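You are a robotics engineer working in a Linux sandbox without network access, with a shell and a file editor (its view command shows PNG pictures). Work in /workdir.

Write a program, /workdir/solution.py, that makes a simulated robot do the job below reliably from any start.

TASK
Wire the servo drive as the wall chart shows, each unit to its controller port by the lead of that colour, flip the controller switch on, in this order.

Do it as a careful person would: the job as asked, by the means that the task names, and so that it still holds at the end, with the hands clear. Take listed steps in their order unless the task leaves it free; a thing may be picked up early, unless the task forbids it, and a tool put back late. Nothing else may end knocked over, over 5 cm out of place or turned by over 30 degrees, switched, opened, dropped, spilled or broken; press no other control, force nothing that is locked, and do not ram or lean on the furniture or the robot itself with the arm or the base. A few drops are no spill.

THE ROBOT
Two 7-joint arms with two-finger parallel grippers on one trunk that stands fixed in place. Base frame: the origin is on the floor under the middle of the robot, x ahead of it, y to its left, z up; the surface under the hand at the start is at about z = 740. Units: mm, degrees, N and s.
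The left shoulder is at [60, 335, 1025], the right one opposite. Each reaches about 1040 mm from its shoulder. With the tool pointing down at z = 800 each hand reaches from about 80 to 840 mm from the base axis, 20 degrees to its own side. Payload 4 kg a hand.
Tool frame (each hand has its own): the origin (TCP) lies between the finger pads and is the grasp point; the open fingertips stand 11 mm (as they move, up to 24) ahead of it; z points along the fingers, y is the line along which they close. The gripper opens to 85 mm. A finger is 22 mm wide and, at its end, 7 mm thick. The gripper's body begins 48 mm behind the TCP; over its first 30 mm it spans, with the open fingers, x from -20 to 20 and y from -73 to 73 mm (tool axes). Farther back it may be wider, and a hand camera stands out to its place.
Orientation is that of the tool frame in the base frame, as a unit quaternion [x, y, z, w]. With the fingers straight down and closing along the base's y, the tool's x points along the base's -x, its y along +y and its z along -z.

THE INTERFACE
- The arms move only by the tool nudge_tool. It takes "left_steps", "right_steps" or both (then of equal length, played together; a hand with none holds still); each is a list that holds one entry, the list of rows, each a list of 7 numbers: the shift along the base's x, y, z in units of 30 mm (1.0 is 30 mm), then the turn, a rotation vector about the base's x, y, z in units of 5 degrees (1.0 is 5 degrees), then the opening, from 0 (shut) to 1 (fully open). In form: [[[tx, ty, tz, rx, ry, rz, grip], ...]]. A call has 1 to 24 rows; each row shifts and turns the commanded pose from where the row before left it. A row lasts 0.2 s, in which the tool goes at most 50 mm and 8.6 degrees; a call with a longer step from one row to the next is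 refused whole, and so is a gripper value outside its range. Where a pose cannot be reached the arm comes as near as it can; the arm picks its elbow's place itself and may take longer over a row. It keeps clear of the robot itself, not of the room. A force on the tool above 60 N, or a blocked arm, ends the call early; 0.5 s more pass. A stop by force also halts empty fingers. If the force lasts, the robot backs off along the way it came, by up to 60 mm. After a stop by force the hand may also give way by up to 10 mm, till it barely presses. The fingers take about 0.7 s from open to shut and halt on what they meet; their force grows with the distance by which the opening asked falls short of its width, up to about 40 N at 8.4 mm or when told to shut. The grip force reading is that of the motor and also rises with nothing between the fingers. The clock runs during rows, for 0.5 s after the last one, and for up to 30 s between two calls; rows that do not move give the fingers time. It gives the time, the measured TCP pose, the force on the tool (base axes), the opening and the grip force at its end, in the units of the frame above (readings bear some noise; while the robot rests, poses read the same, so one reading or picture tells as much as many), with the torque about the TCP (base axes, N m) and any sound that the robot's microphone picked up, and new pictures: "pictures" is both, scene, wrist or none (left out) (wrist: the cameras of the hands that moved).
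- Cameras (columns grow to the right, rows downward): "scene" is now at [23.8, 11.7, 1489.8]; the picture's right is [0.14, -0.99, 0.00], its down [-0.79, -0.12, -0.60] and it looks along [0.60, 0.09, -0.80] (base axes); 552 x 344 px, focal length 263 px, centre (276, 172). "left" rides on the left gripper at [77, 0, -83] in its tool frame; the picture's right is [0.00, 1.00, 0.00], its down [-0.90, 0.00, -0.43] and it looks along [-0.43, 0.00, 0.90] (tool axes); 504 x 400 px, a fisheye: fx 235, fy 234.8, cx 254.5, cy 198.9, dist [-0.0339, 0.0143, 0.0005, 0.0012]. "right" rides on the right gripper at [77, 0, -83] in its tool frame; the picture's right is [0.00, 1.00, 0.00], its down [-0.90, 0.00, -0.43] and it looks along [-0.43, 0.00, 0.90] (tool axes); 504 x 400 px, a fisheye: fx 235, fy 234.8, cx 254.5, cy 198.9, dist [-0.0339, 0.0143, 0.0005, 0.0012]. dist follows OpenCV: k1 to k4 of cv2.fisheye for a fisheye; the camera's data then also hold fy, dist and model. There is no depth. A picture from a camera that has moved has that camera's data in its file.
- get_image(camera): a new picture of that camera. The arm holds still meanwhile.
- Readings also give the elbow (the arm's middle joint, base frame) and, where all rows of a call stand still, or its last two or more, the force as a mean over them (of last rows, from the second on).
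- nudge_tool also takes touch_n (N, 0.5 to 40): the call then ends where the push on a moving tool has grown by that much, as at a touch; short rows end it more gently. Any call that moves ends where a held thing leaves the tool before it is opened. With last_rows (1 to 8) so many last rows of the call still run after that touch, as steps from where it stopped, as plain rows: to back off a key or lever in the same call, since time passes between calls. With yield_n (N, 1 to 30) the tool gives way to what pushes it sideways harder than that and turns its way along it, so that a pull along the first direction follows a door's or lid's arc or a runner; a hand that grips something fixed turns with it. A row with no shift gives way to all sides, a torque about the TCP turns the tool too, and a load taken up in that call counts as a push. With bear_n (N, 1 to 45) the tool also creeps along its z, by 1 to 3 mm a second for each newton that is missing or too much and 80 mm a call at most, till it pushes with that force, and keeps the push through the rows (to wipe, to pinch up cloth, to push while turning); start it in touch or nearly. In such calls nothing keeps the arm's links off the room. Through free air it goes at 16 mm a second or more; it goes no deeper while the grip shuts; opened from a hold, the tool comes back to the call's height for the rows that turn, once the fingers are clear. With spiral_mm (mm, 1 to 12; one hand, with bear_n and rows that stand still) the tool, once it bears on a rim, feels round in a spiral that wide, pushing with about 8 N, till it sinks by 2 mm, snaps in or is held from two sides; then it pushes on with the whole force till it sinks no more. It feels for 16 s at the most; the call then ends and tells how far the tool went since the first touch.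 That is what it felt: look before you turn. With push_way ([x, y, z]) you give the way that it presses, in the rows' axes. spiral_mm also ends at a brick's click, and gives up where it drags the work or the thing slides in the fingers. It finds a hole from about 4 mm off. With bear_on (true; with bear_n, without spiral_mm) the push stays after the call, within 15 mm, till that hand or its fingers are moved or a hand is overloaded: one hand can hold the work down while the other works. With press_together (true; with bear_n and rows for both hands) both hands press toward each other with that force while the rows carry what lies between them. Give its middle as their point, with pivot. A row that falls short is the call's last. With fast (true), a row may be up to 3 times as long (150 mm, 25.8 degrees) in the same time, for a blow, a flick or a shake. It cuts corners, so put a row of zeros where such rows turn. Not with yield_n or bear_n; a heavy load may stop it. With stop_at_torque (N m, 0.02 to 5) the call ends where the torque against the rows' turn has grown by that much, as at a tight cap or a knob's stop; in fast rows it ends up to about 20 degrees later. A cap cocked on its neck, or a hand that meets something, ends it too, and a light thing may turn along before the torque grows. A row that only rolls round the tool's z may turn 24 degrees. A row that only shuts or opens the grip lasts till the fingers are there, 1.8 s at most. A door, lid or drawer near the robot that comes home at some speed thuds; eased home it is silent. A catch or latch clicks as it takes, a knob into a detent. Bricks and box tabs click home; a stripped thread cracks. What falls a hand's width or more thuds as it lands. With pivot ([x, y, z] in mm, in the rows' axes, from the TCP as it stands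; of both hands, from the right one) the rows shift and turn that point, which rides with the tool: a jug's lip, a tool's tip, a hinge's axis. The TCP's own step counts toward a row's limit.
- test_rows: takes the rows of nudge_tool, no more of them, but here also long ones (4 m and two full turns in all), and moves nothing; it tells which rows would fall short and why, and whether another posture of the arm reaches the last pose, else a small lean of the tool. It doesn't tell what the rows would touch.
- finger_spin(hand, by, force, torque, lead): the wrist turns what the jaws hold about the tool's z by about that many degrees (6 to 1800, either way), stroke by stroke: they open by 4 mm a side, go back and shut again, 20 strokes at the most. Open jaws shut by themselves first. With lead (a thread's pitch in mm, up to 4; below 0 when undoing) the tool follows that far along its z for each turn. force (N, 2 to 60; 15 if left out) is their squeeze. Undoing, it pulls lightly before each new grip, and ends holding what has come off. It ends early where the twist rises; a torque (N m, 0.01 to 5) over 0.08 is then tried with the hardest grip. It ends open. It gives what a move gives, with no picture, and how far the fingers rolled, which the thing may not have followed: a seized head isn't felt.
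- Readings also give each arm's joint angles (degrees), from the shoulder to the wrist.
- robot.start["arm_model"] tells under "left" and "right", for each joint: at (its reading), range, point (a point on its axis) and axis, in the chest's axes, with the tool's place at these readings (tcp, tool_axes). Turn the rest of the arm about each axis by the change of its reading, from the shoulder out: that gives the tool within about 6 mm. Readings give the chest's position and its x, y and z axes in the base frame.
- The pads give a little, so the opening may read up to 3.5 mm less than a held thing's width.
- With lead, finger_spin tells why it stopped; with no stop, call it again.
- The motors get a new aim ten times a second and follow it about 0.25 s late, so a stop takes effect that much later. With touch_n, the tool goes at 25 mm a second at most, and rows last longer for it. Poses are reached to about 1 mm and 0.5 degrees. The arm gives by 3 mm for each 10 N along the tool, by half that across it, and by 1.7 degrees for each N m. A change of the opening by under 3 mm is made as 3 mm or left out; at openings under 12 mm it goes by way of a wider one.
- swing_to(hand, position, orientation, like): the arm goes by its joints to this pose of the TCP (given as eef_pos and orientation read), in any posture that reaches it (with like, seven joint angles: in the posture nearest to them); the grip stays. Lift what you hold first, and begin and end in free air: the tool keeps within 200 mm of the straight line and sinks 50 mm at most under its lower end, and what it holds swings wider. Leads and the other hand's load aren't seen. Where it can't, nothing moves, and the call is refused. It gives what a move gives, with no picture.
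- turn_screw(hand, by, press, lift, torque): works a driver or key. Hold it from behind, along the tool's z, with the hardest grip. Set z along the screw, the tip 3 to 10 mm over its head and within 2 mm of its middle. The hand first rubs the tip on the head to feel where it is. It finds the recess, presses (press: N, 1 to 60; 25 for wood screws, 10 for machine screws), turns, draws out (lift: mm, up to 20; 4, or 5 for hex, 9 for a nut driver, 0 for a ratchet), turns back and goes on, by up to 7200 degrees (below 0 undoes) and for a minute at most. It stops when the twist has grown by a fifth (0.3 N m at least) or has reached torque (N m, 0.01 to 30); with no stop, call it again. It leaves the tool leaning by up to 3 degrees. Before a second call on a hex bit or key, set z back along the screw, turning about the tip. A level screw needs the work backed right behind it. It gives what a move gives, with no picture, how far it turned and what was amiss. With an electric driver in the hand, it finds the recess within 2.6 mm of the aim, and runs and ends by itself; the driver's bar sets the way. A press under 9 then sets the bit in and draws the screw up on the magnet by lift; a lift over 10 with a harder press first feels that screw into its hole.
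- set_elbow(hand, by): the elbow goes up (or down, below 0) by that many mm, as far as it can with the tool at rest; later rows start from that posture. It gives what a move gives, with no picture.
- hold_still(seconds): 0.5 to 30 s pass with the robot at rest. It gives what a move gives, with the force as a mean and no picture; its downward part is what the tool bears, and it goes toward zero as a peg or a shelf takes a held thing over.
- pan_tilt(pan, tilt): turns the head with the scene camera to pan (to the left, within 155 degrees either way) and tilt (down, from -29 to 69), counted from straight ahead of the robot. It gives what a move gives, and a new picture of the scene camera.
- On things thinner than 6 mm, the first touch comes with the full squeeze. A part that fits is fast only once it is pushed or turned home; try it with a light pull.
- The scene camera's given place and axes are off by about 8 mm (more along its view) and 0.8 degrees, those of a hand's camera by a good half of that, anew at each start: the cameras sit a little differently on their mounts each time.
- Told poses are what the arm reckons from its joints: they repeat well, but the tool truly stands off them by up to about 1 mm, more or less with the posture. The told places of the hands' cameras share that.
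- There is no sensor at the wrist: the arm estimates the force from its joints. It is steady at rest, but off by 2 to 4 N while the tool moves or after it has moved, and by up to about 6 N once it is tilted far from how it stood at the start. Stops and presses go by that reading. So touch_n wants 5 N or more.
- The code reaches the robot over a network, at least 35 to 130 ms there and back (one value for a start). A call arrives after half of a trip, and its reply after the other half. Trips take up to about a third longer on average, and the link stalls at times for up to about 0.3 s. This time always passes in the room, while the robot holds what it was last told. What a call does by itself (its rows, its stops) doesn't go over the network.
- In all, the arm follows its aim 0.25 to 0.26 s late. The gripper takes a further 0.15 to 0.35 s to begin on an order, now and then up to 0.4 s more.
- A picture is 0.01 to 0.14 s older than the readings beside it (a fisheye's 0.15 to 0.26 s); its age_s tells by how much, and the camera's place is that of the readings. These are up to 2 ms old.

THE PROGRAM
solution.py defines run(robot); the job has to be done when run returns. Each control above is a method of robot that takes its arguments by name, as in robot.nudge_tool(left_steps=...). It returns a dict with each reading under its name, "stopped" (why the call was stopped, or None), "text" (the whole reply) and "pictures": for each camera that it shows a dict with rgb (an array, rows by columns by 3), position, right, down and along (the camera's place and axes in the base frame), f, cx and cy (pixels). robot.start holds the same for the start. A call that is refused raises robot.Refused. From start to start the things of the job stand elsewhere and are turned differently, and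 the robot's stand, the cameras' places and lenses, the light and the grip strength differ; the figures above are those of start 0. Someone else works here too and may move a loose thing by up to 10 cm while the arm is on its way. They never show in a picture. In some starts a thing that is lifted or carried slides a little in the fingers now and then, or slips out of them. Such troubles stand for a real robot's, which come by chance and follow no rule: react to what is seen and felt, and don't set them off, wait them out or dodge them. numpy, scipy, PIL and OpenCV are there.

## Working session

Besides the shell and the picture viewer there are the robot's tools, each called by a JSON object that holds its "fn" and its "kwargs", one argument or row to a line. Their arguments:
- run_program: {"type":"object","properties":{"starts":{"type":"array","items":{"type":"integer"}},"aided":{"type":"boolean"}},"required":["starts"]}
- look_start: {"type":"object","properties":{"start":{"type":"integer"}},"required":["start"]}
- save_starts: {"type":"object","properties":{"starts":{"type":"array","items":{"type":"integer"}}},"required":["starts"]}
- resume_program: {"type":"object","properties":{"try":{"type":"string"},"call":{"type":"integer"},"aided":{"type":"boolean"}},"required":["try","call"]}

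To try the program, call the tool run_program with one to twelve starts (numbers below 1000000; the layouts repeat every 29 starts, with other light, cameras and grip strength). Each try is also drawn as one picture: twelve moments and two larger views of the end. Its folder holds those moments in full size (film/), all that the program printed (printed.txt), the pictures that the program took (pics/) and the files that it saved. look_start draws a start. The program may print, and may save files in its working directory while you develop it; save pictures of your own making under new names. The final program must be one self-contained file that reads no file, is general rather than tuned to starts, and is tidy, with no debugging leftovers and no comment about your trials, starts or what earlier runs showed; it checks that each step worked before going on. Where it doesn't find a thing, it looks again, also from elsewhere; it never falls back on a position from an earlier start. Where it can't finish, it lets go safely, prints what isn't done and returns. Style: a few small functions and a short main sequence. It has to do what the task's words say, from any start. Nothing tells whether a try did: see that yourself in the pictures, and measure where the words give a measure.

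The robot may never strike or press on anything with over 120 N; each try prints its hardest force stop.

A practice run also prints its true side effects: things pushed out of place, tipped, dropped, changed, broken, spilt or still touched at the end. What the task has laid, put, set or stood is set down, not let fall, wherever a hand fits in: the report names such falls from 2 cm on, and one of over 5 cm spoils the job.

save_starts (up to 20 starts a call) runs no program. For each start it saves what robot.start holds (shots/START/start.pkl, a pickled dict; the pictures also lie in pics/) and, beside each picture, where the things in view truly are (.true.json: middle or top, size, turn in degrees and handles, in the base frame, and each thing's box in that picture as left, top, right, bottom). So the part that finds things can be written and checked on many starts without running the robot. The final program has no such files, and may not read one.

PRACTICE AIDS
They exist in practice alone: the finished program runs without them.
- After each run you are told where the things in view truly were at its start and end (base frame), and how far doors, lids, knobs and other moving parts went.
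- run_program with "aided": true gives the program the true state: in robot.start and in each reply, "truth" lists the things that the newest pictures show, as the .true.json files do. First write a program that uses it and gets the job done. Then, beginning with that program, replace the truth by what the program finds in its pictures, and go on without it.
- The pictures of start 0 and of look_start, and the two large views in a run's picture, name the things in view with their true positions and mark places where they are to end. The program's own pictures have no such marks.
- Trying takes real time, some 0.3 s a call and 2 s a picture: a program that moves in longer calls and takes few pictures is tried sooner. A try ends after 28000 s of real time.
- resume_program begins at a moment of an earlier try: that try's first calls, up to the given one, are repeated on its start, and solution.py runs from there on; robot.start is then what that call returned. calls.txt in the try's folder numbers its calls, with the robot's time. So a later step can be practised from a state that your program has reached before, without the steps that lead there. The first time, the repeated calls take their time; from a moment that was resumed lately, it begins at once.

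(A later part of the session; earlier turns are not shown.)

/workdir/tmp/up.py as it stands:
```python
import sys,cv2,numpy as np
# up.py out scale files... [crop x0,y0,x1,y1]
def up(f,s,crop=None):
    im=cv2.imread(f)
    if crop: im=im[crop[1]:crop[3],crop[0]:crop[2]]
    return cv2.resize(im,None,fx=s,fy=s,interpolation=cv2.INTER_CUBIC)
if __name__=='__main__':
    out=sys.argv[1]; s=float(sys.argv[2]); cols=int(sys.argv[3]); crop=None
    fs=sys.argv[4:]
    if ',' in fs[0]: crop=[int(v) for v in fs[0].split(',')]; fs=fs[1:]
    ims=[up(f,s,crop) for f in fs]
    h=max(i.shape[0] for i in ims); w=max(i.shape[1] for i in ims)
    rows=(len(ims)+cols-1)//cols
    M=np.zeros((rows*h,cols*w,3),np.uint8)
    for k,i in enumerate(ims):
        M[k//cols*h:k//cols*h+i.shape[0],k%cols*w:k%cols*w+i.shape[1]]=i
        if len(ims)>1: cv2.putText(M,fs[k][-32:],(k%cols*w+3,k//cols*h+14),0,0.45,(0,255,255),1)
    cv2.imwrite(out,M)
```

View /workdir/tmp/a.png

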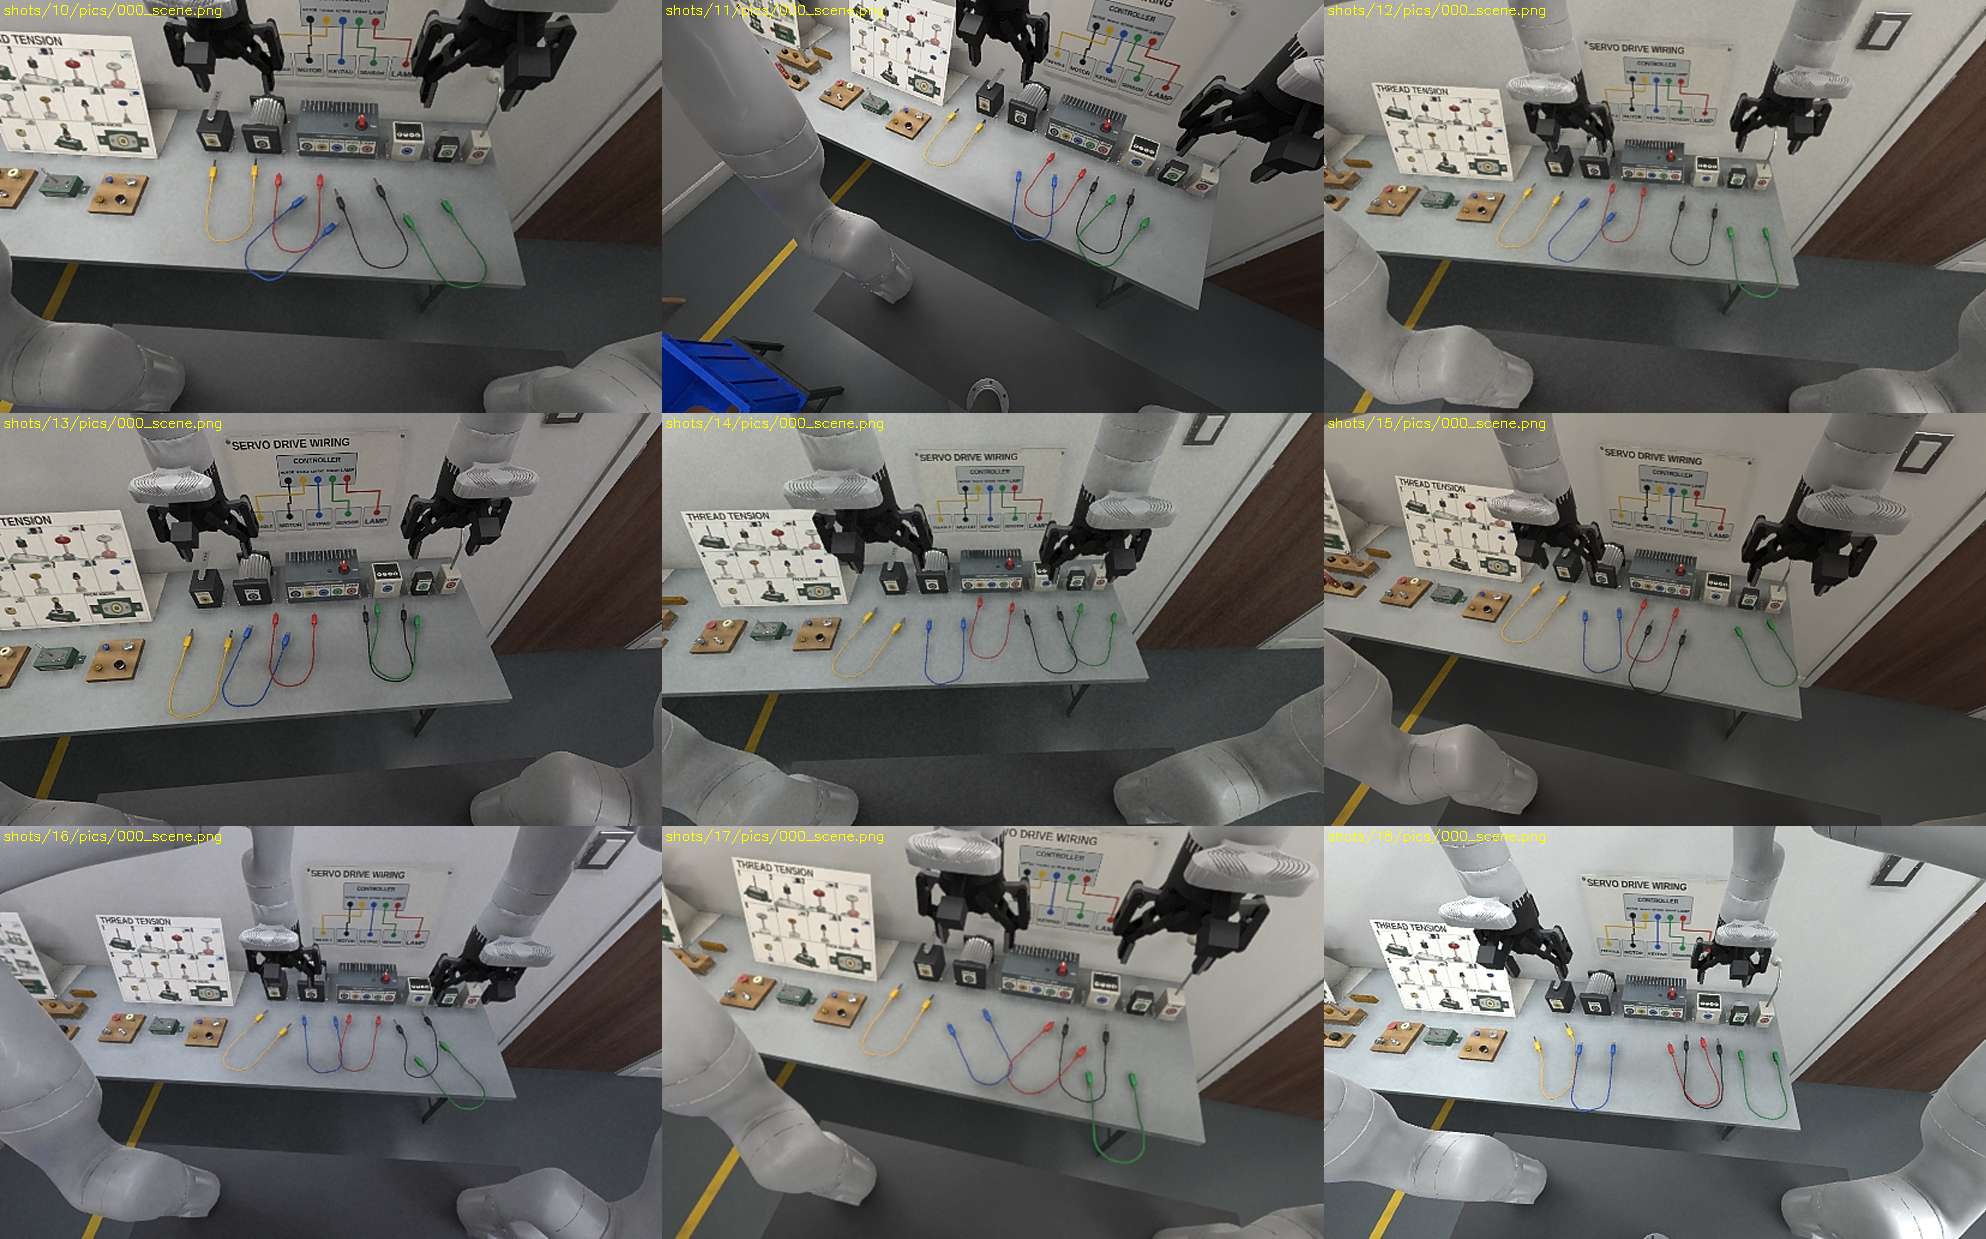

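View /workdir/tmp/b.png

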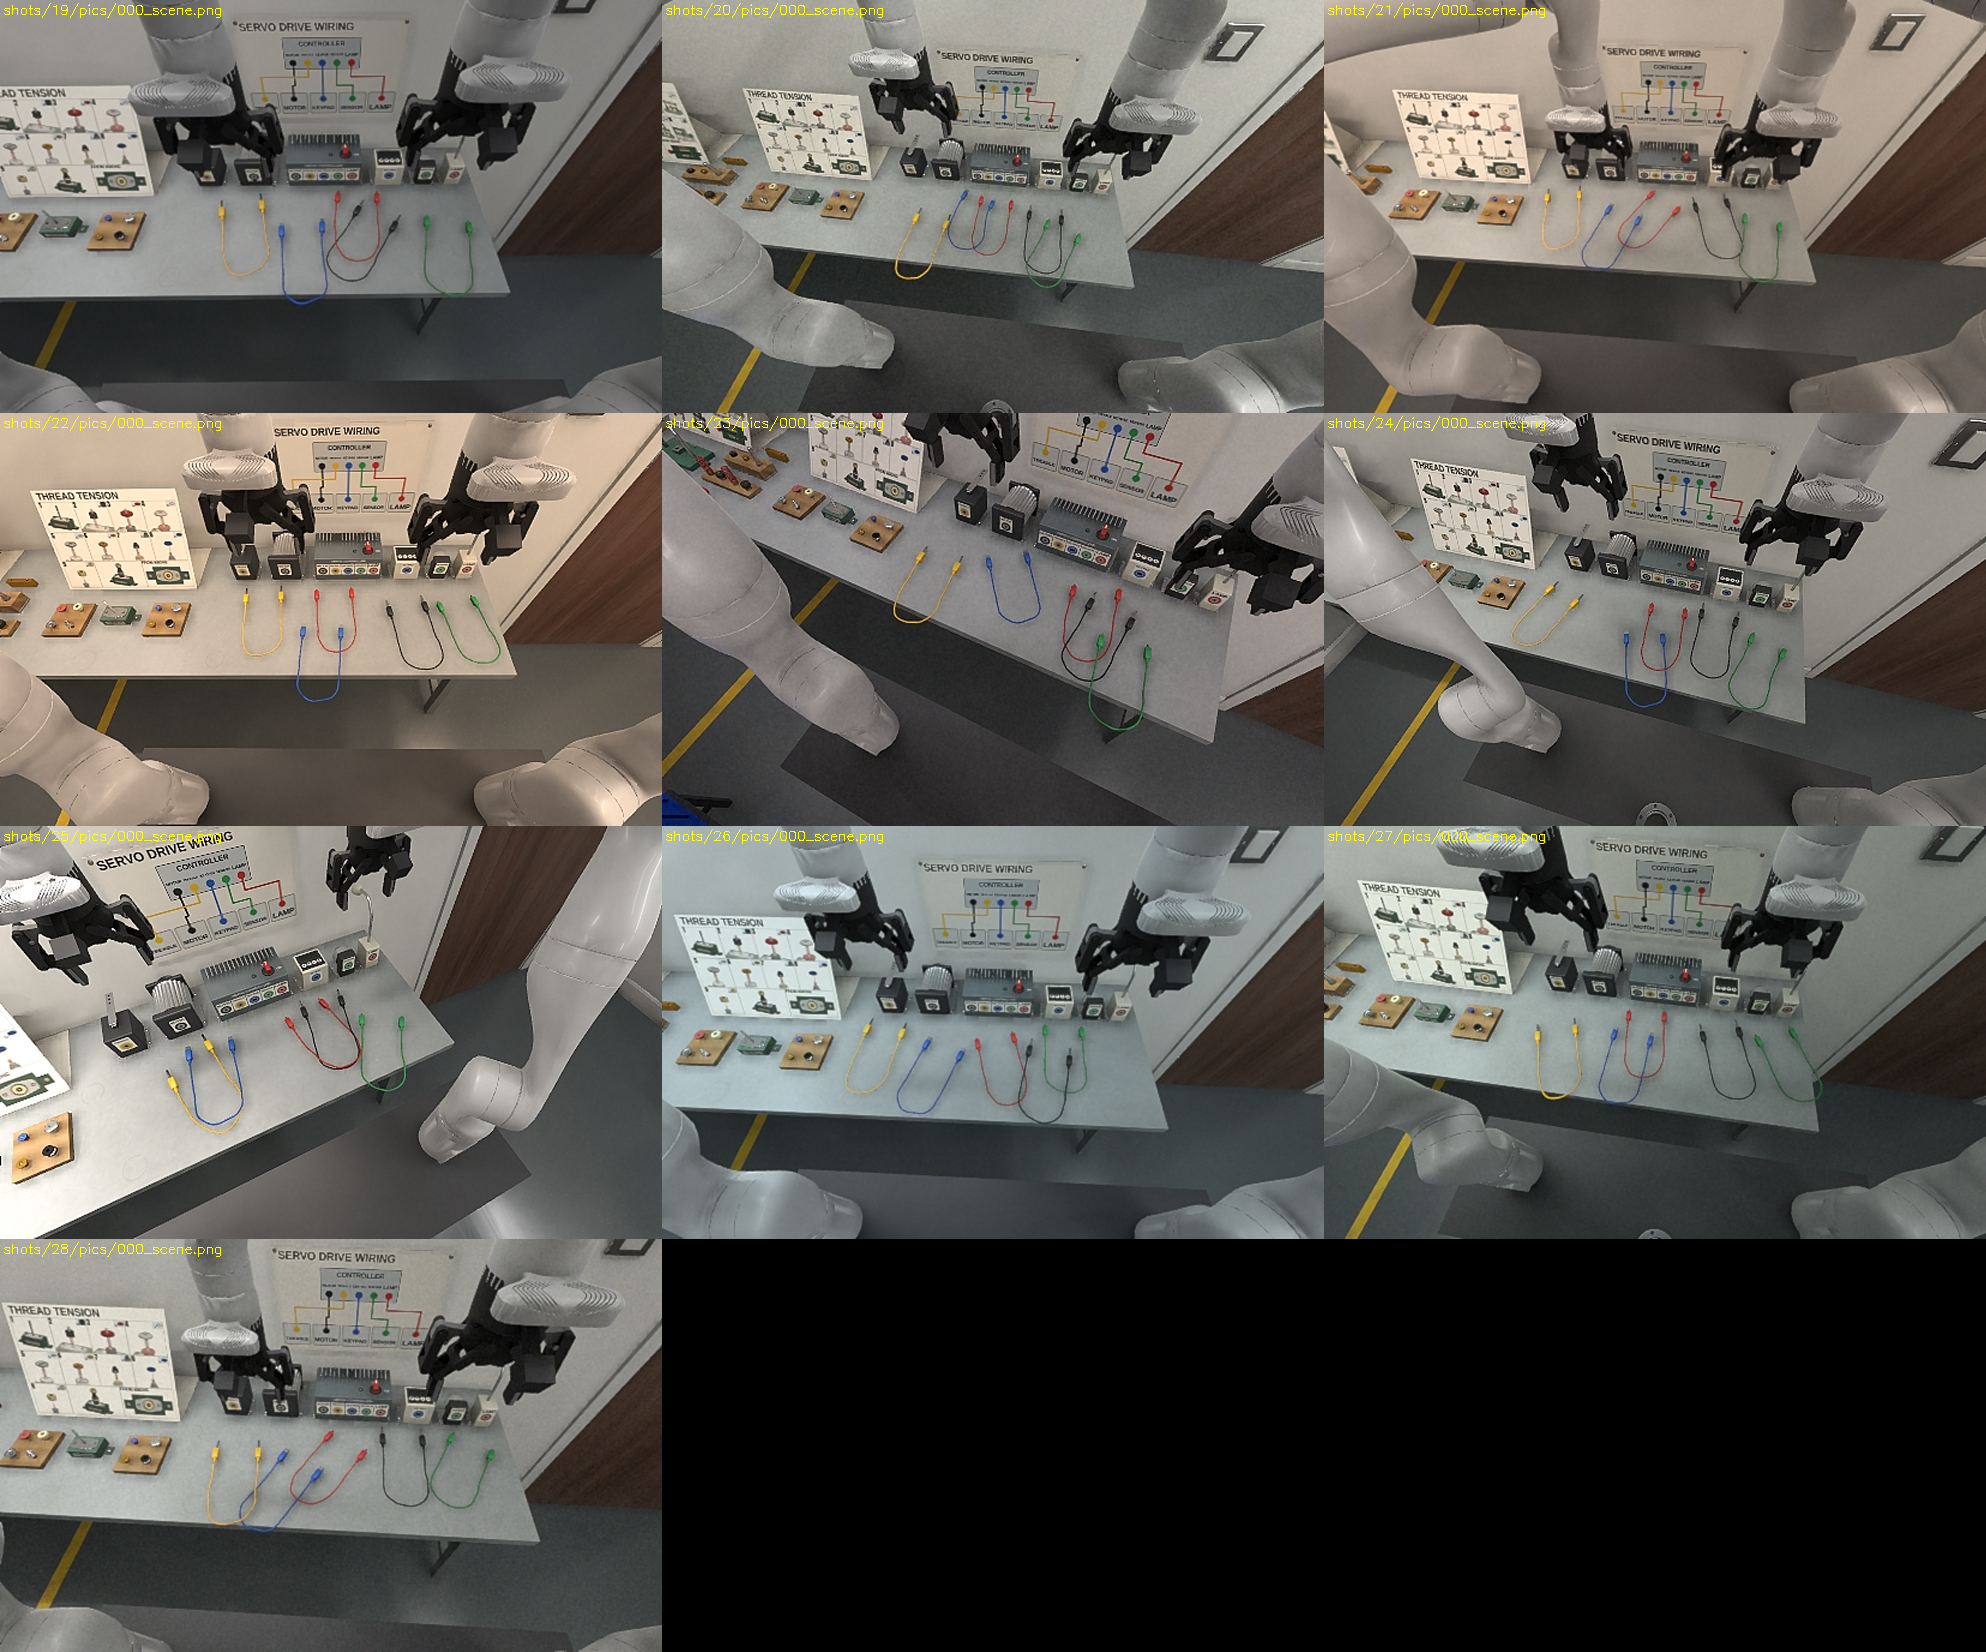

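```bash
cd /workdir; mkdir -p dev; cat > dev/base.py <<'E'
import numpy as np, cv2, time, pickle
from scipy.spatial.transform import Rotation as Rot

DOWN = np.array([[-1.,0,0],[0,1,0],[0,0,-1]])
def Rz(a): return Rot.from_euler('z',a,degrees=True).as_matrix()
def Ry(a): return Rot.from_euler('y',a,degrees=True).as_matrix()
def Rx(a): return Rot.from_euler('x',a,degrees=True).as_matrix()
def tool(yaw=0,lean=0,spin=0): return Rz(yaw)@Ry(-lean)@DOWN@Rz(spin)

class Bot:
    def __init__(s,robot):
        s.r=robot; s.last=robot.start; s.grip={h:robot.start[h+'_finger_gap']/85 for h in('left','right')}
        s.log=[]
    def pose(s,h): return np.array(s.last[h+'_eef_pos'],float), Rot.from_quat(s.last[h+'_orientation']).as_matrix()
    def rows(s,h,p,R,g,step=45,ang=8,n=1):
        p0,R0=s.pose(h)
        d=np.array(p,float)-p0; w=Rot.from_matrix(R@R0.T).as_rotvec(degrees=True)
        n=int(max(n,np.ceil(np.linalg.norm(d)/step),np.ceil(np.linalg.norm(w)/ang)))
        return [list(d/n/30)+list(w/n/5)+[min(1,g)]]*n
    def call(s,h,rows,**k):
        s.last=s.r.nudge_tool(**{h+'_steps':[[[float(v) for v in r] for r in rows]]},**k); return s.last
    def move(s,h,p=None,R=None,gap=None,step=45,n=1,**k):
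        p0,R0=s.pose(h)
        if p is None:p=p0
        if R is None:R=R0
        if gap is not None: s.grip[h]=gap/85
        rows=s.rows(h,p,R,s.grip[h],step,n=n)
        while rows:
            o=s.call(h,rows[:24],**k); rows=rows[24:]
            if o['stopped']: print('stopped',o['stopped']); break
        p1,R1=s.pose(h)
        print(h,'t',o['t'],'err',np.round(p1-p,1),round(Rot.from_matrix(R@R1.T).magnitude()*57.3,2),'F',o[h+'_wrist_force'],'gap',o[h+'_finger_gap'],'q',o[h+'_joint angles'])
        return o
    def pic(s,c,tag=''):
        o=s.r.get_image(camera=c)
        s.log.append((tag,c,o['pictures'][c],s.pose(c) if c!='scene' else None))
        return o['pictures'][c]
    def save(s): pickle.dump(s.log,open('log.pkl','wb'))
E
cat > dev/e1.py <<'E'
def run(robot):
    b=Bot(robot)
    b.move('left',[400,400,1100])
    h='right'
    b.move(h,[560,-60,900],tool(0,0)); o=b.pic(h)
    print(b.last['text'])
    b.move(h,[590,-40,810],tool(0,0)); b.pic(h)
    b.move(h,[620,-134,780],tool(0,0)); b.pic(h)
    b.move(h,[570,16,780],tool(0,0)); b.pic(h)
    b.move(h,[600,-84,780],tool(0,0)); b.pic(h)
    for y in (20,-60,-160,-260):
        b.move(h,[630,y,820],tool(0,30)); b.pic(h)
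    b.move(h,[620,-40,930],tool(0,30)); b.pic(h)
    b.move(h,[715,-40,900],tool(0,0)); b.pic(h)
    b.move(h,[500,-40,900],tool(0,30)); b.pic(h)
    b.move(h,[400,-400,1100],tool(0,0))
    h='left'
    for y in (280,160,60):
        b.move(h,[630,y,820],tool(0,30)); b.pic(h)
    b.pic('scene')
    b.save()
E
cat dev/base.py dev/e1.py > solution.py
```

```text
(no output)
```

{"fn": "run_program", "kwargs": {
  "starts": [0],
  "aided": true
}}

```text
start 0: the program ran to its end; ended at 38 s after 33 calls; force stops 0; side effects: none; picture: runs/003_start0/film.png
truly, at the start (base frame, mm): black lead middle [460.0, -147.0, 745.0]; black plug middle [588.0, -84.0, 748.0], turned -86.0 degrees; black plug middle [597.0, -192.0, 748.0], turned -89.0 degrees; yellow lead middle [444.0, 310.0, 743.0]; yellow plug middle [587.0, 309.0, 748.0], turned -113.0 degrees; yellow plug middle [544.0, 207.0, 748.0], turned -113.0 degrees; blue lead middle [437.0, -3.0, 744.0]; blue plug middle [513.0, 112.0, 748.0], turned -55.0 degrees; blue plug middle [570.0, 16.0, 747.0], turned -59.0 degrees; green lead middle [493.0, -141.0, 743.0]; green plug middle [625.0, -134.0, 747.0], turned -111.0 degrees; green plug middle [587.0, -238.0, 747.0], turned -110.0 degrees; red lead middle [481.0, 15.0, 744.0]; red plug middle [606.0, 74.0, 747.0], turned -89.0 degrees; red plug middle [600.0, -40.0, 747.0], turned -84.0 degrees; controller switch middle [715.0, -40.0, 848.0], turned to 0.0 degrees (shut 0.0, open 90.0)
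truly, at the end (base frame, mm): black lead middle [460.0, -147.0, 745.0]; black plug middle [588.0, -84.0, 748.0], turned -86.0 degrees; black plug middle [597.0, -192.0, 748.0], turned -89.0 degrees; yellow lead middle [444.0, 310.0, 743.0]; yellow plug middle [587.0, 309.0, 748.0], turned -113.0 degrees; yellow plug middle [544.0, 207.0, 748.0], turned -113.0 degrees; blue lead middle [437.0, -3.0, 744.0]; blue plug middle [513.0, 112.0, 748.0], turned -55.0 degrees; blue plug middle [570.0, 16.0, 747.0], turned -59.0 degrees; green lead middle [493.0, -141.0, 743.0]; green plug middle [625.0, -134.0, 747.0], turned -111.0 degrees; green plug middle [587.0, -238.0, 747.0], turned -110.0 degrees; red lead middle [481.0, 15.0, 744.0]; red plug middle [606.0, 74.0, 747.0], turned -89.0 degrees; red plug middle [600.0, -40.0, 747.0], turned -84.0 degrees; controller switch middle [715.0, -40.0, 848.0], turned to 0.0 degrees (shut 0.0, open 90.0)
truly, parts that move: controller switch turns from 0 (shut) to 90 (open) degrees: 0 at the start, 0 to 0 on the way, 0 at the end
0, -2.2, 72.0, 1.6, 66.0, 150.6]
t: 5.3
left_eef_pos: [400.0, 400.0, 1100.3]
left_orientation: [0.0, 1.0, 0.0, 0.0]
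left_wrist_force: [0.6, 1.1, 2.7]
left_moment: [-0.2, 0.07, -0.24]
left_finger_gap: 85.0
left_finger_force: 0.1
left_joint angles: [-69.3, 15.3, -73.4, 90.0, 14.7, 85.6, 175.3]
left_elbow: [87.9, 431.9, 1431.9]
right_eef_pos: [560.2, -59.7, 900.4]
right_orientation: [0.0, 1.0, 0.0, 0.0]
right_wrist_force: [0.0, -1.8, -0.6]
right_moment: [0.17, 0.13, 0.1]
right_finger_gap: 85.0
right_finger_force: 0.1
right_joint angles: [27.1, 42.0, -2.2, 72.0, 1.6, 66.0, 150.6]
right_elbow: [313.1, -207.1, 1338.0]
right joints allow a turn about the tool's z of: [360.0, -60.0]
chest position: [-0.0, -0.2, 1024.7]
chest axes: [[1.0, 0.0, 0.0], [0.0, 1.0, 0.0], [0.0, 0.0, 1.0]]
head pan, tilt: [8.3, 52.8]
right t 6.8 err [-0.5 -0.1 -0.2] 0.11 F [-1.1, -0.2, 0.0] gap 85.0 q [28.0, 52.6, -1.2, 68.3, 1.1, 59.2, 150.7]
right t 8.1 err [ 0.1  0.3 -0.1] 0.26 F [0.6, 0.4, 0.9] gap 85.0 q [17.6, 53.8, -3.0, 72.2, 2.7, 54.1, 159.1]
right t 9.7 err [-0.1  0.   0.6] 0.11 F [0.2, 1.9, 0.5] gap 85.0 q [34.2, 56.4, 0.2, 65.8, -0.2, 57.8, 146.0]
right t 11.9 err [ 0.3  0.  -1.5] 0.26 F [0.8, -0.6, 0.4] gap 85.0 q [23.7, 53.9, -1.6, 72.2, 1.8, 54.0, 154.3]
right t 14.2 err [ 0.5 -0.7  0.4] 0.23 F [1.0, 1.5, 0.9] gap 85.0 q [51.0, 49.2, 19.3, 85.6, 11.4, 24.0, 129.6]
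right t 16.1 err [-0.4  1.3  0.1] 0.26 F [1.0, 0.8, 0.3] gap 85.0 q [44.5, 44.7, 18.1, 96.2, 14.6, 15.7, 132.3]
right t 17.6 err [-0.1 -0.7  0.2] 0.37 F [1.6, 3.2, -0.2] gap 85.0 q [31.3, 40.3, 13.8, 106.1, 20.1, 6.9, 138.0]
right t 19.1 err [-0.6  0.  -0.1] 0.32 F [1.1, 1.5, 0.2] gap 85.0 q [13.8, 37.8, 6.4, 111.3, 26.6, 1.6, 143.7]
right t 21.9 err [ 1.2 -0.4  0.2] 0.27 F [-1.0, 1.7, 0.0] gap 85.0 q [43.6, 34.5, 13.0, 89.5, 17.2, 32.8, 133.0]
right t 24.4 err [-1.8 -1.8 -0.3] 0.49 F [0.1, -1.2, -0.2] gap 85.0 q [23.9, 74.3, 12.7, 2.3, -12.8, 103.0, 156.6]
right t 28.3 err [1.1 2.5 0.1] 0.66 F [1.3, 1.6, 0.2] gap 85.0 q [64.7, 29.1, 27.0, 109.5, 18.6, 23.3, 121.2]
right t 32.8 err [ 0.5 -0.1  0.3] 0.62 F [-0.3, 0.9, -2.2] gap 85.0 q [-70.1, 15.4, -73.7, 90.2, 14.4, 85.2, 175.5]
left t 35.4 err [-0.2 -0.5  0. ] 0.23 F [0.2, 1.5, -2.7] gap 85.0 q [-14.4, 42.5, -31.5, 110.4, 91.3, 22.8, 90.8]
left t 36.8 err [-0.2  1.1  0. ] 0.42 F [-1.3, 0.5, -1.8] gap 85.0 q [0.7, 45.5, -33.3, 104.4, 85.2, 32.9, 85.5]
left t 38.1 err [-0.3 -0.8 -0.2] 0.36 F [-0.3, -0.7, -2.8] gap 85.0 q [11.3, 50.1, -35.8, 94.9, 80.0, 41.2, 85.3]
```

```bash
cd /workdir; ls runs/003_start0 runs/003_start0/pics; cat runs/003_start0/calls.txt | head -8; cd runs/003_start0/pics; F=($(ls *_right.png)); python3 /workdir/tmp/up.py /workdir/tmp/a.png 2 2 ${F[@]:1:4}; python3 /workdir/tmp/up.py /workdir/tmp/b.png 2 2 ${F[@]:5:4}; python3 /workdir/tmp/up.py /workdir/tmp/c.png 2 2 ${F[@]:9:4}
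```

```text
runs/003_start0:
calls.txt
film
film.png
log.pkl
pics
printed.txt
solution.py

runs/003_start0/pics:
000_left.json
000_left.png
000_right.json
000_right.png
000_scene.json
000_scene.png
004_right.json
004_right.png
006_right.json
006_right.png
008_right.json
008_right.png
010_right.json
010_right.png
013_right.json
013_right.png
015_right.json
015_right.png
017_right.json
017_right.png
020_right.json
020_right.png
022_right.json
022_right.png
024_right.json
024_right.png
027_right.json
027_right.png
029_right.json
029_right.png
033_left.json
033_left.png
035_left.json
035_left.png
038_left.json
038_left.png
039_scene.json
039_scene.png
1 2.3 s nudge_tool
2 5.3 s nudge_tool
3 5.4 s get_image
4 6.8 s nudge_tool
5 6.9 s get_image
6 8.1 s nudge_tool
7 8.2 s get_image
8 9.7 s nudge_tool
```

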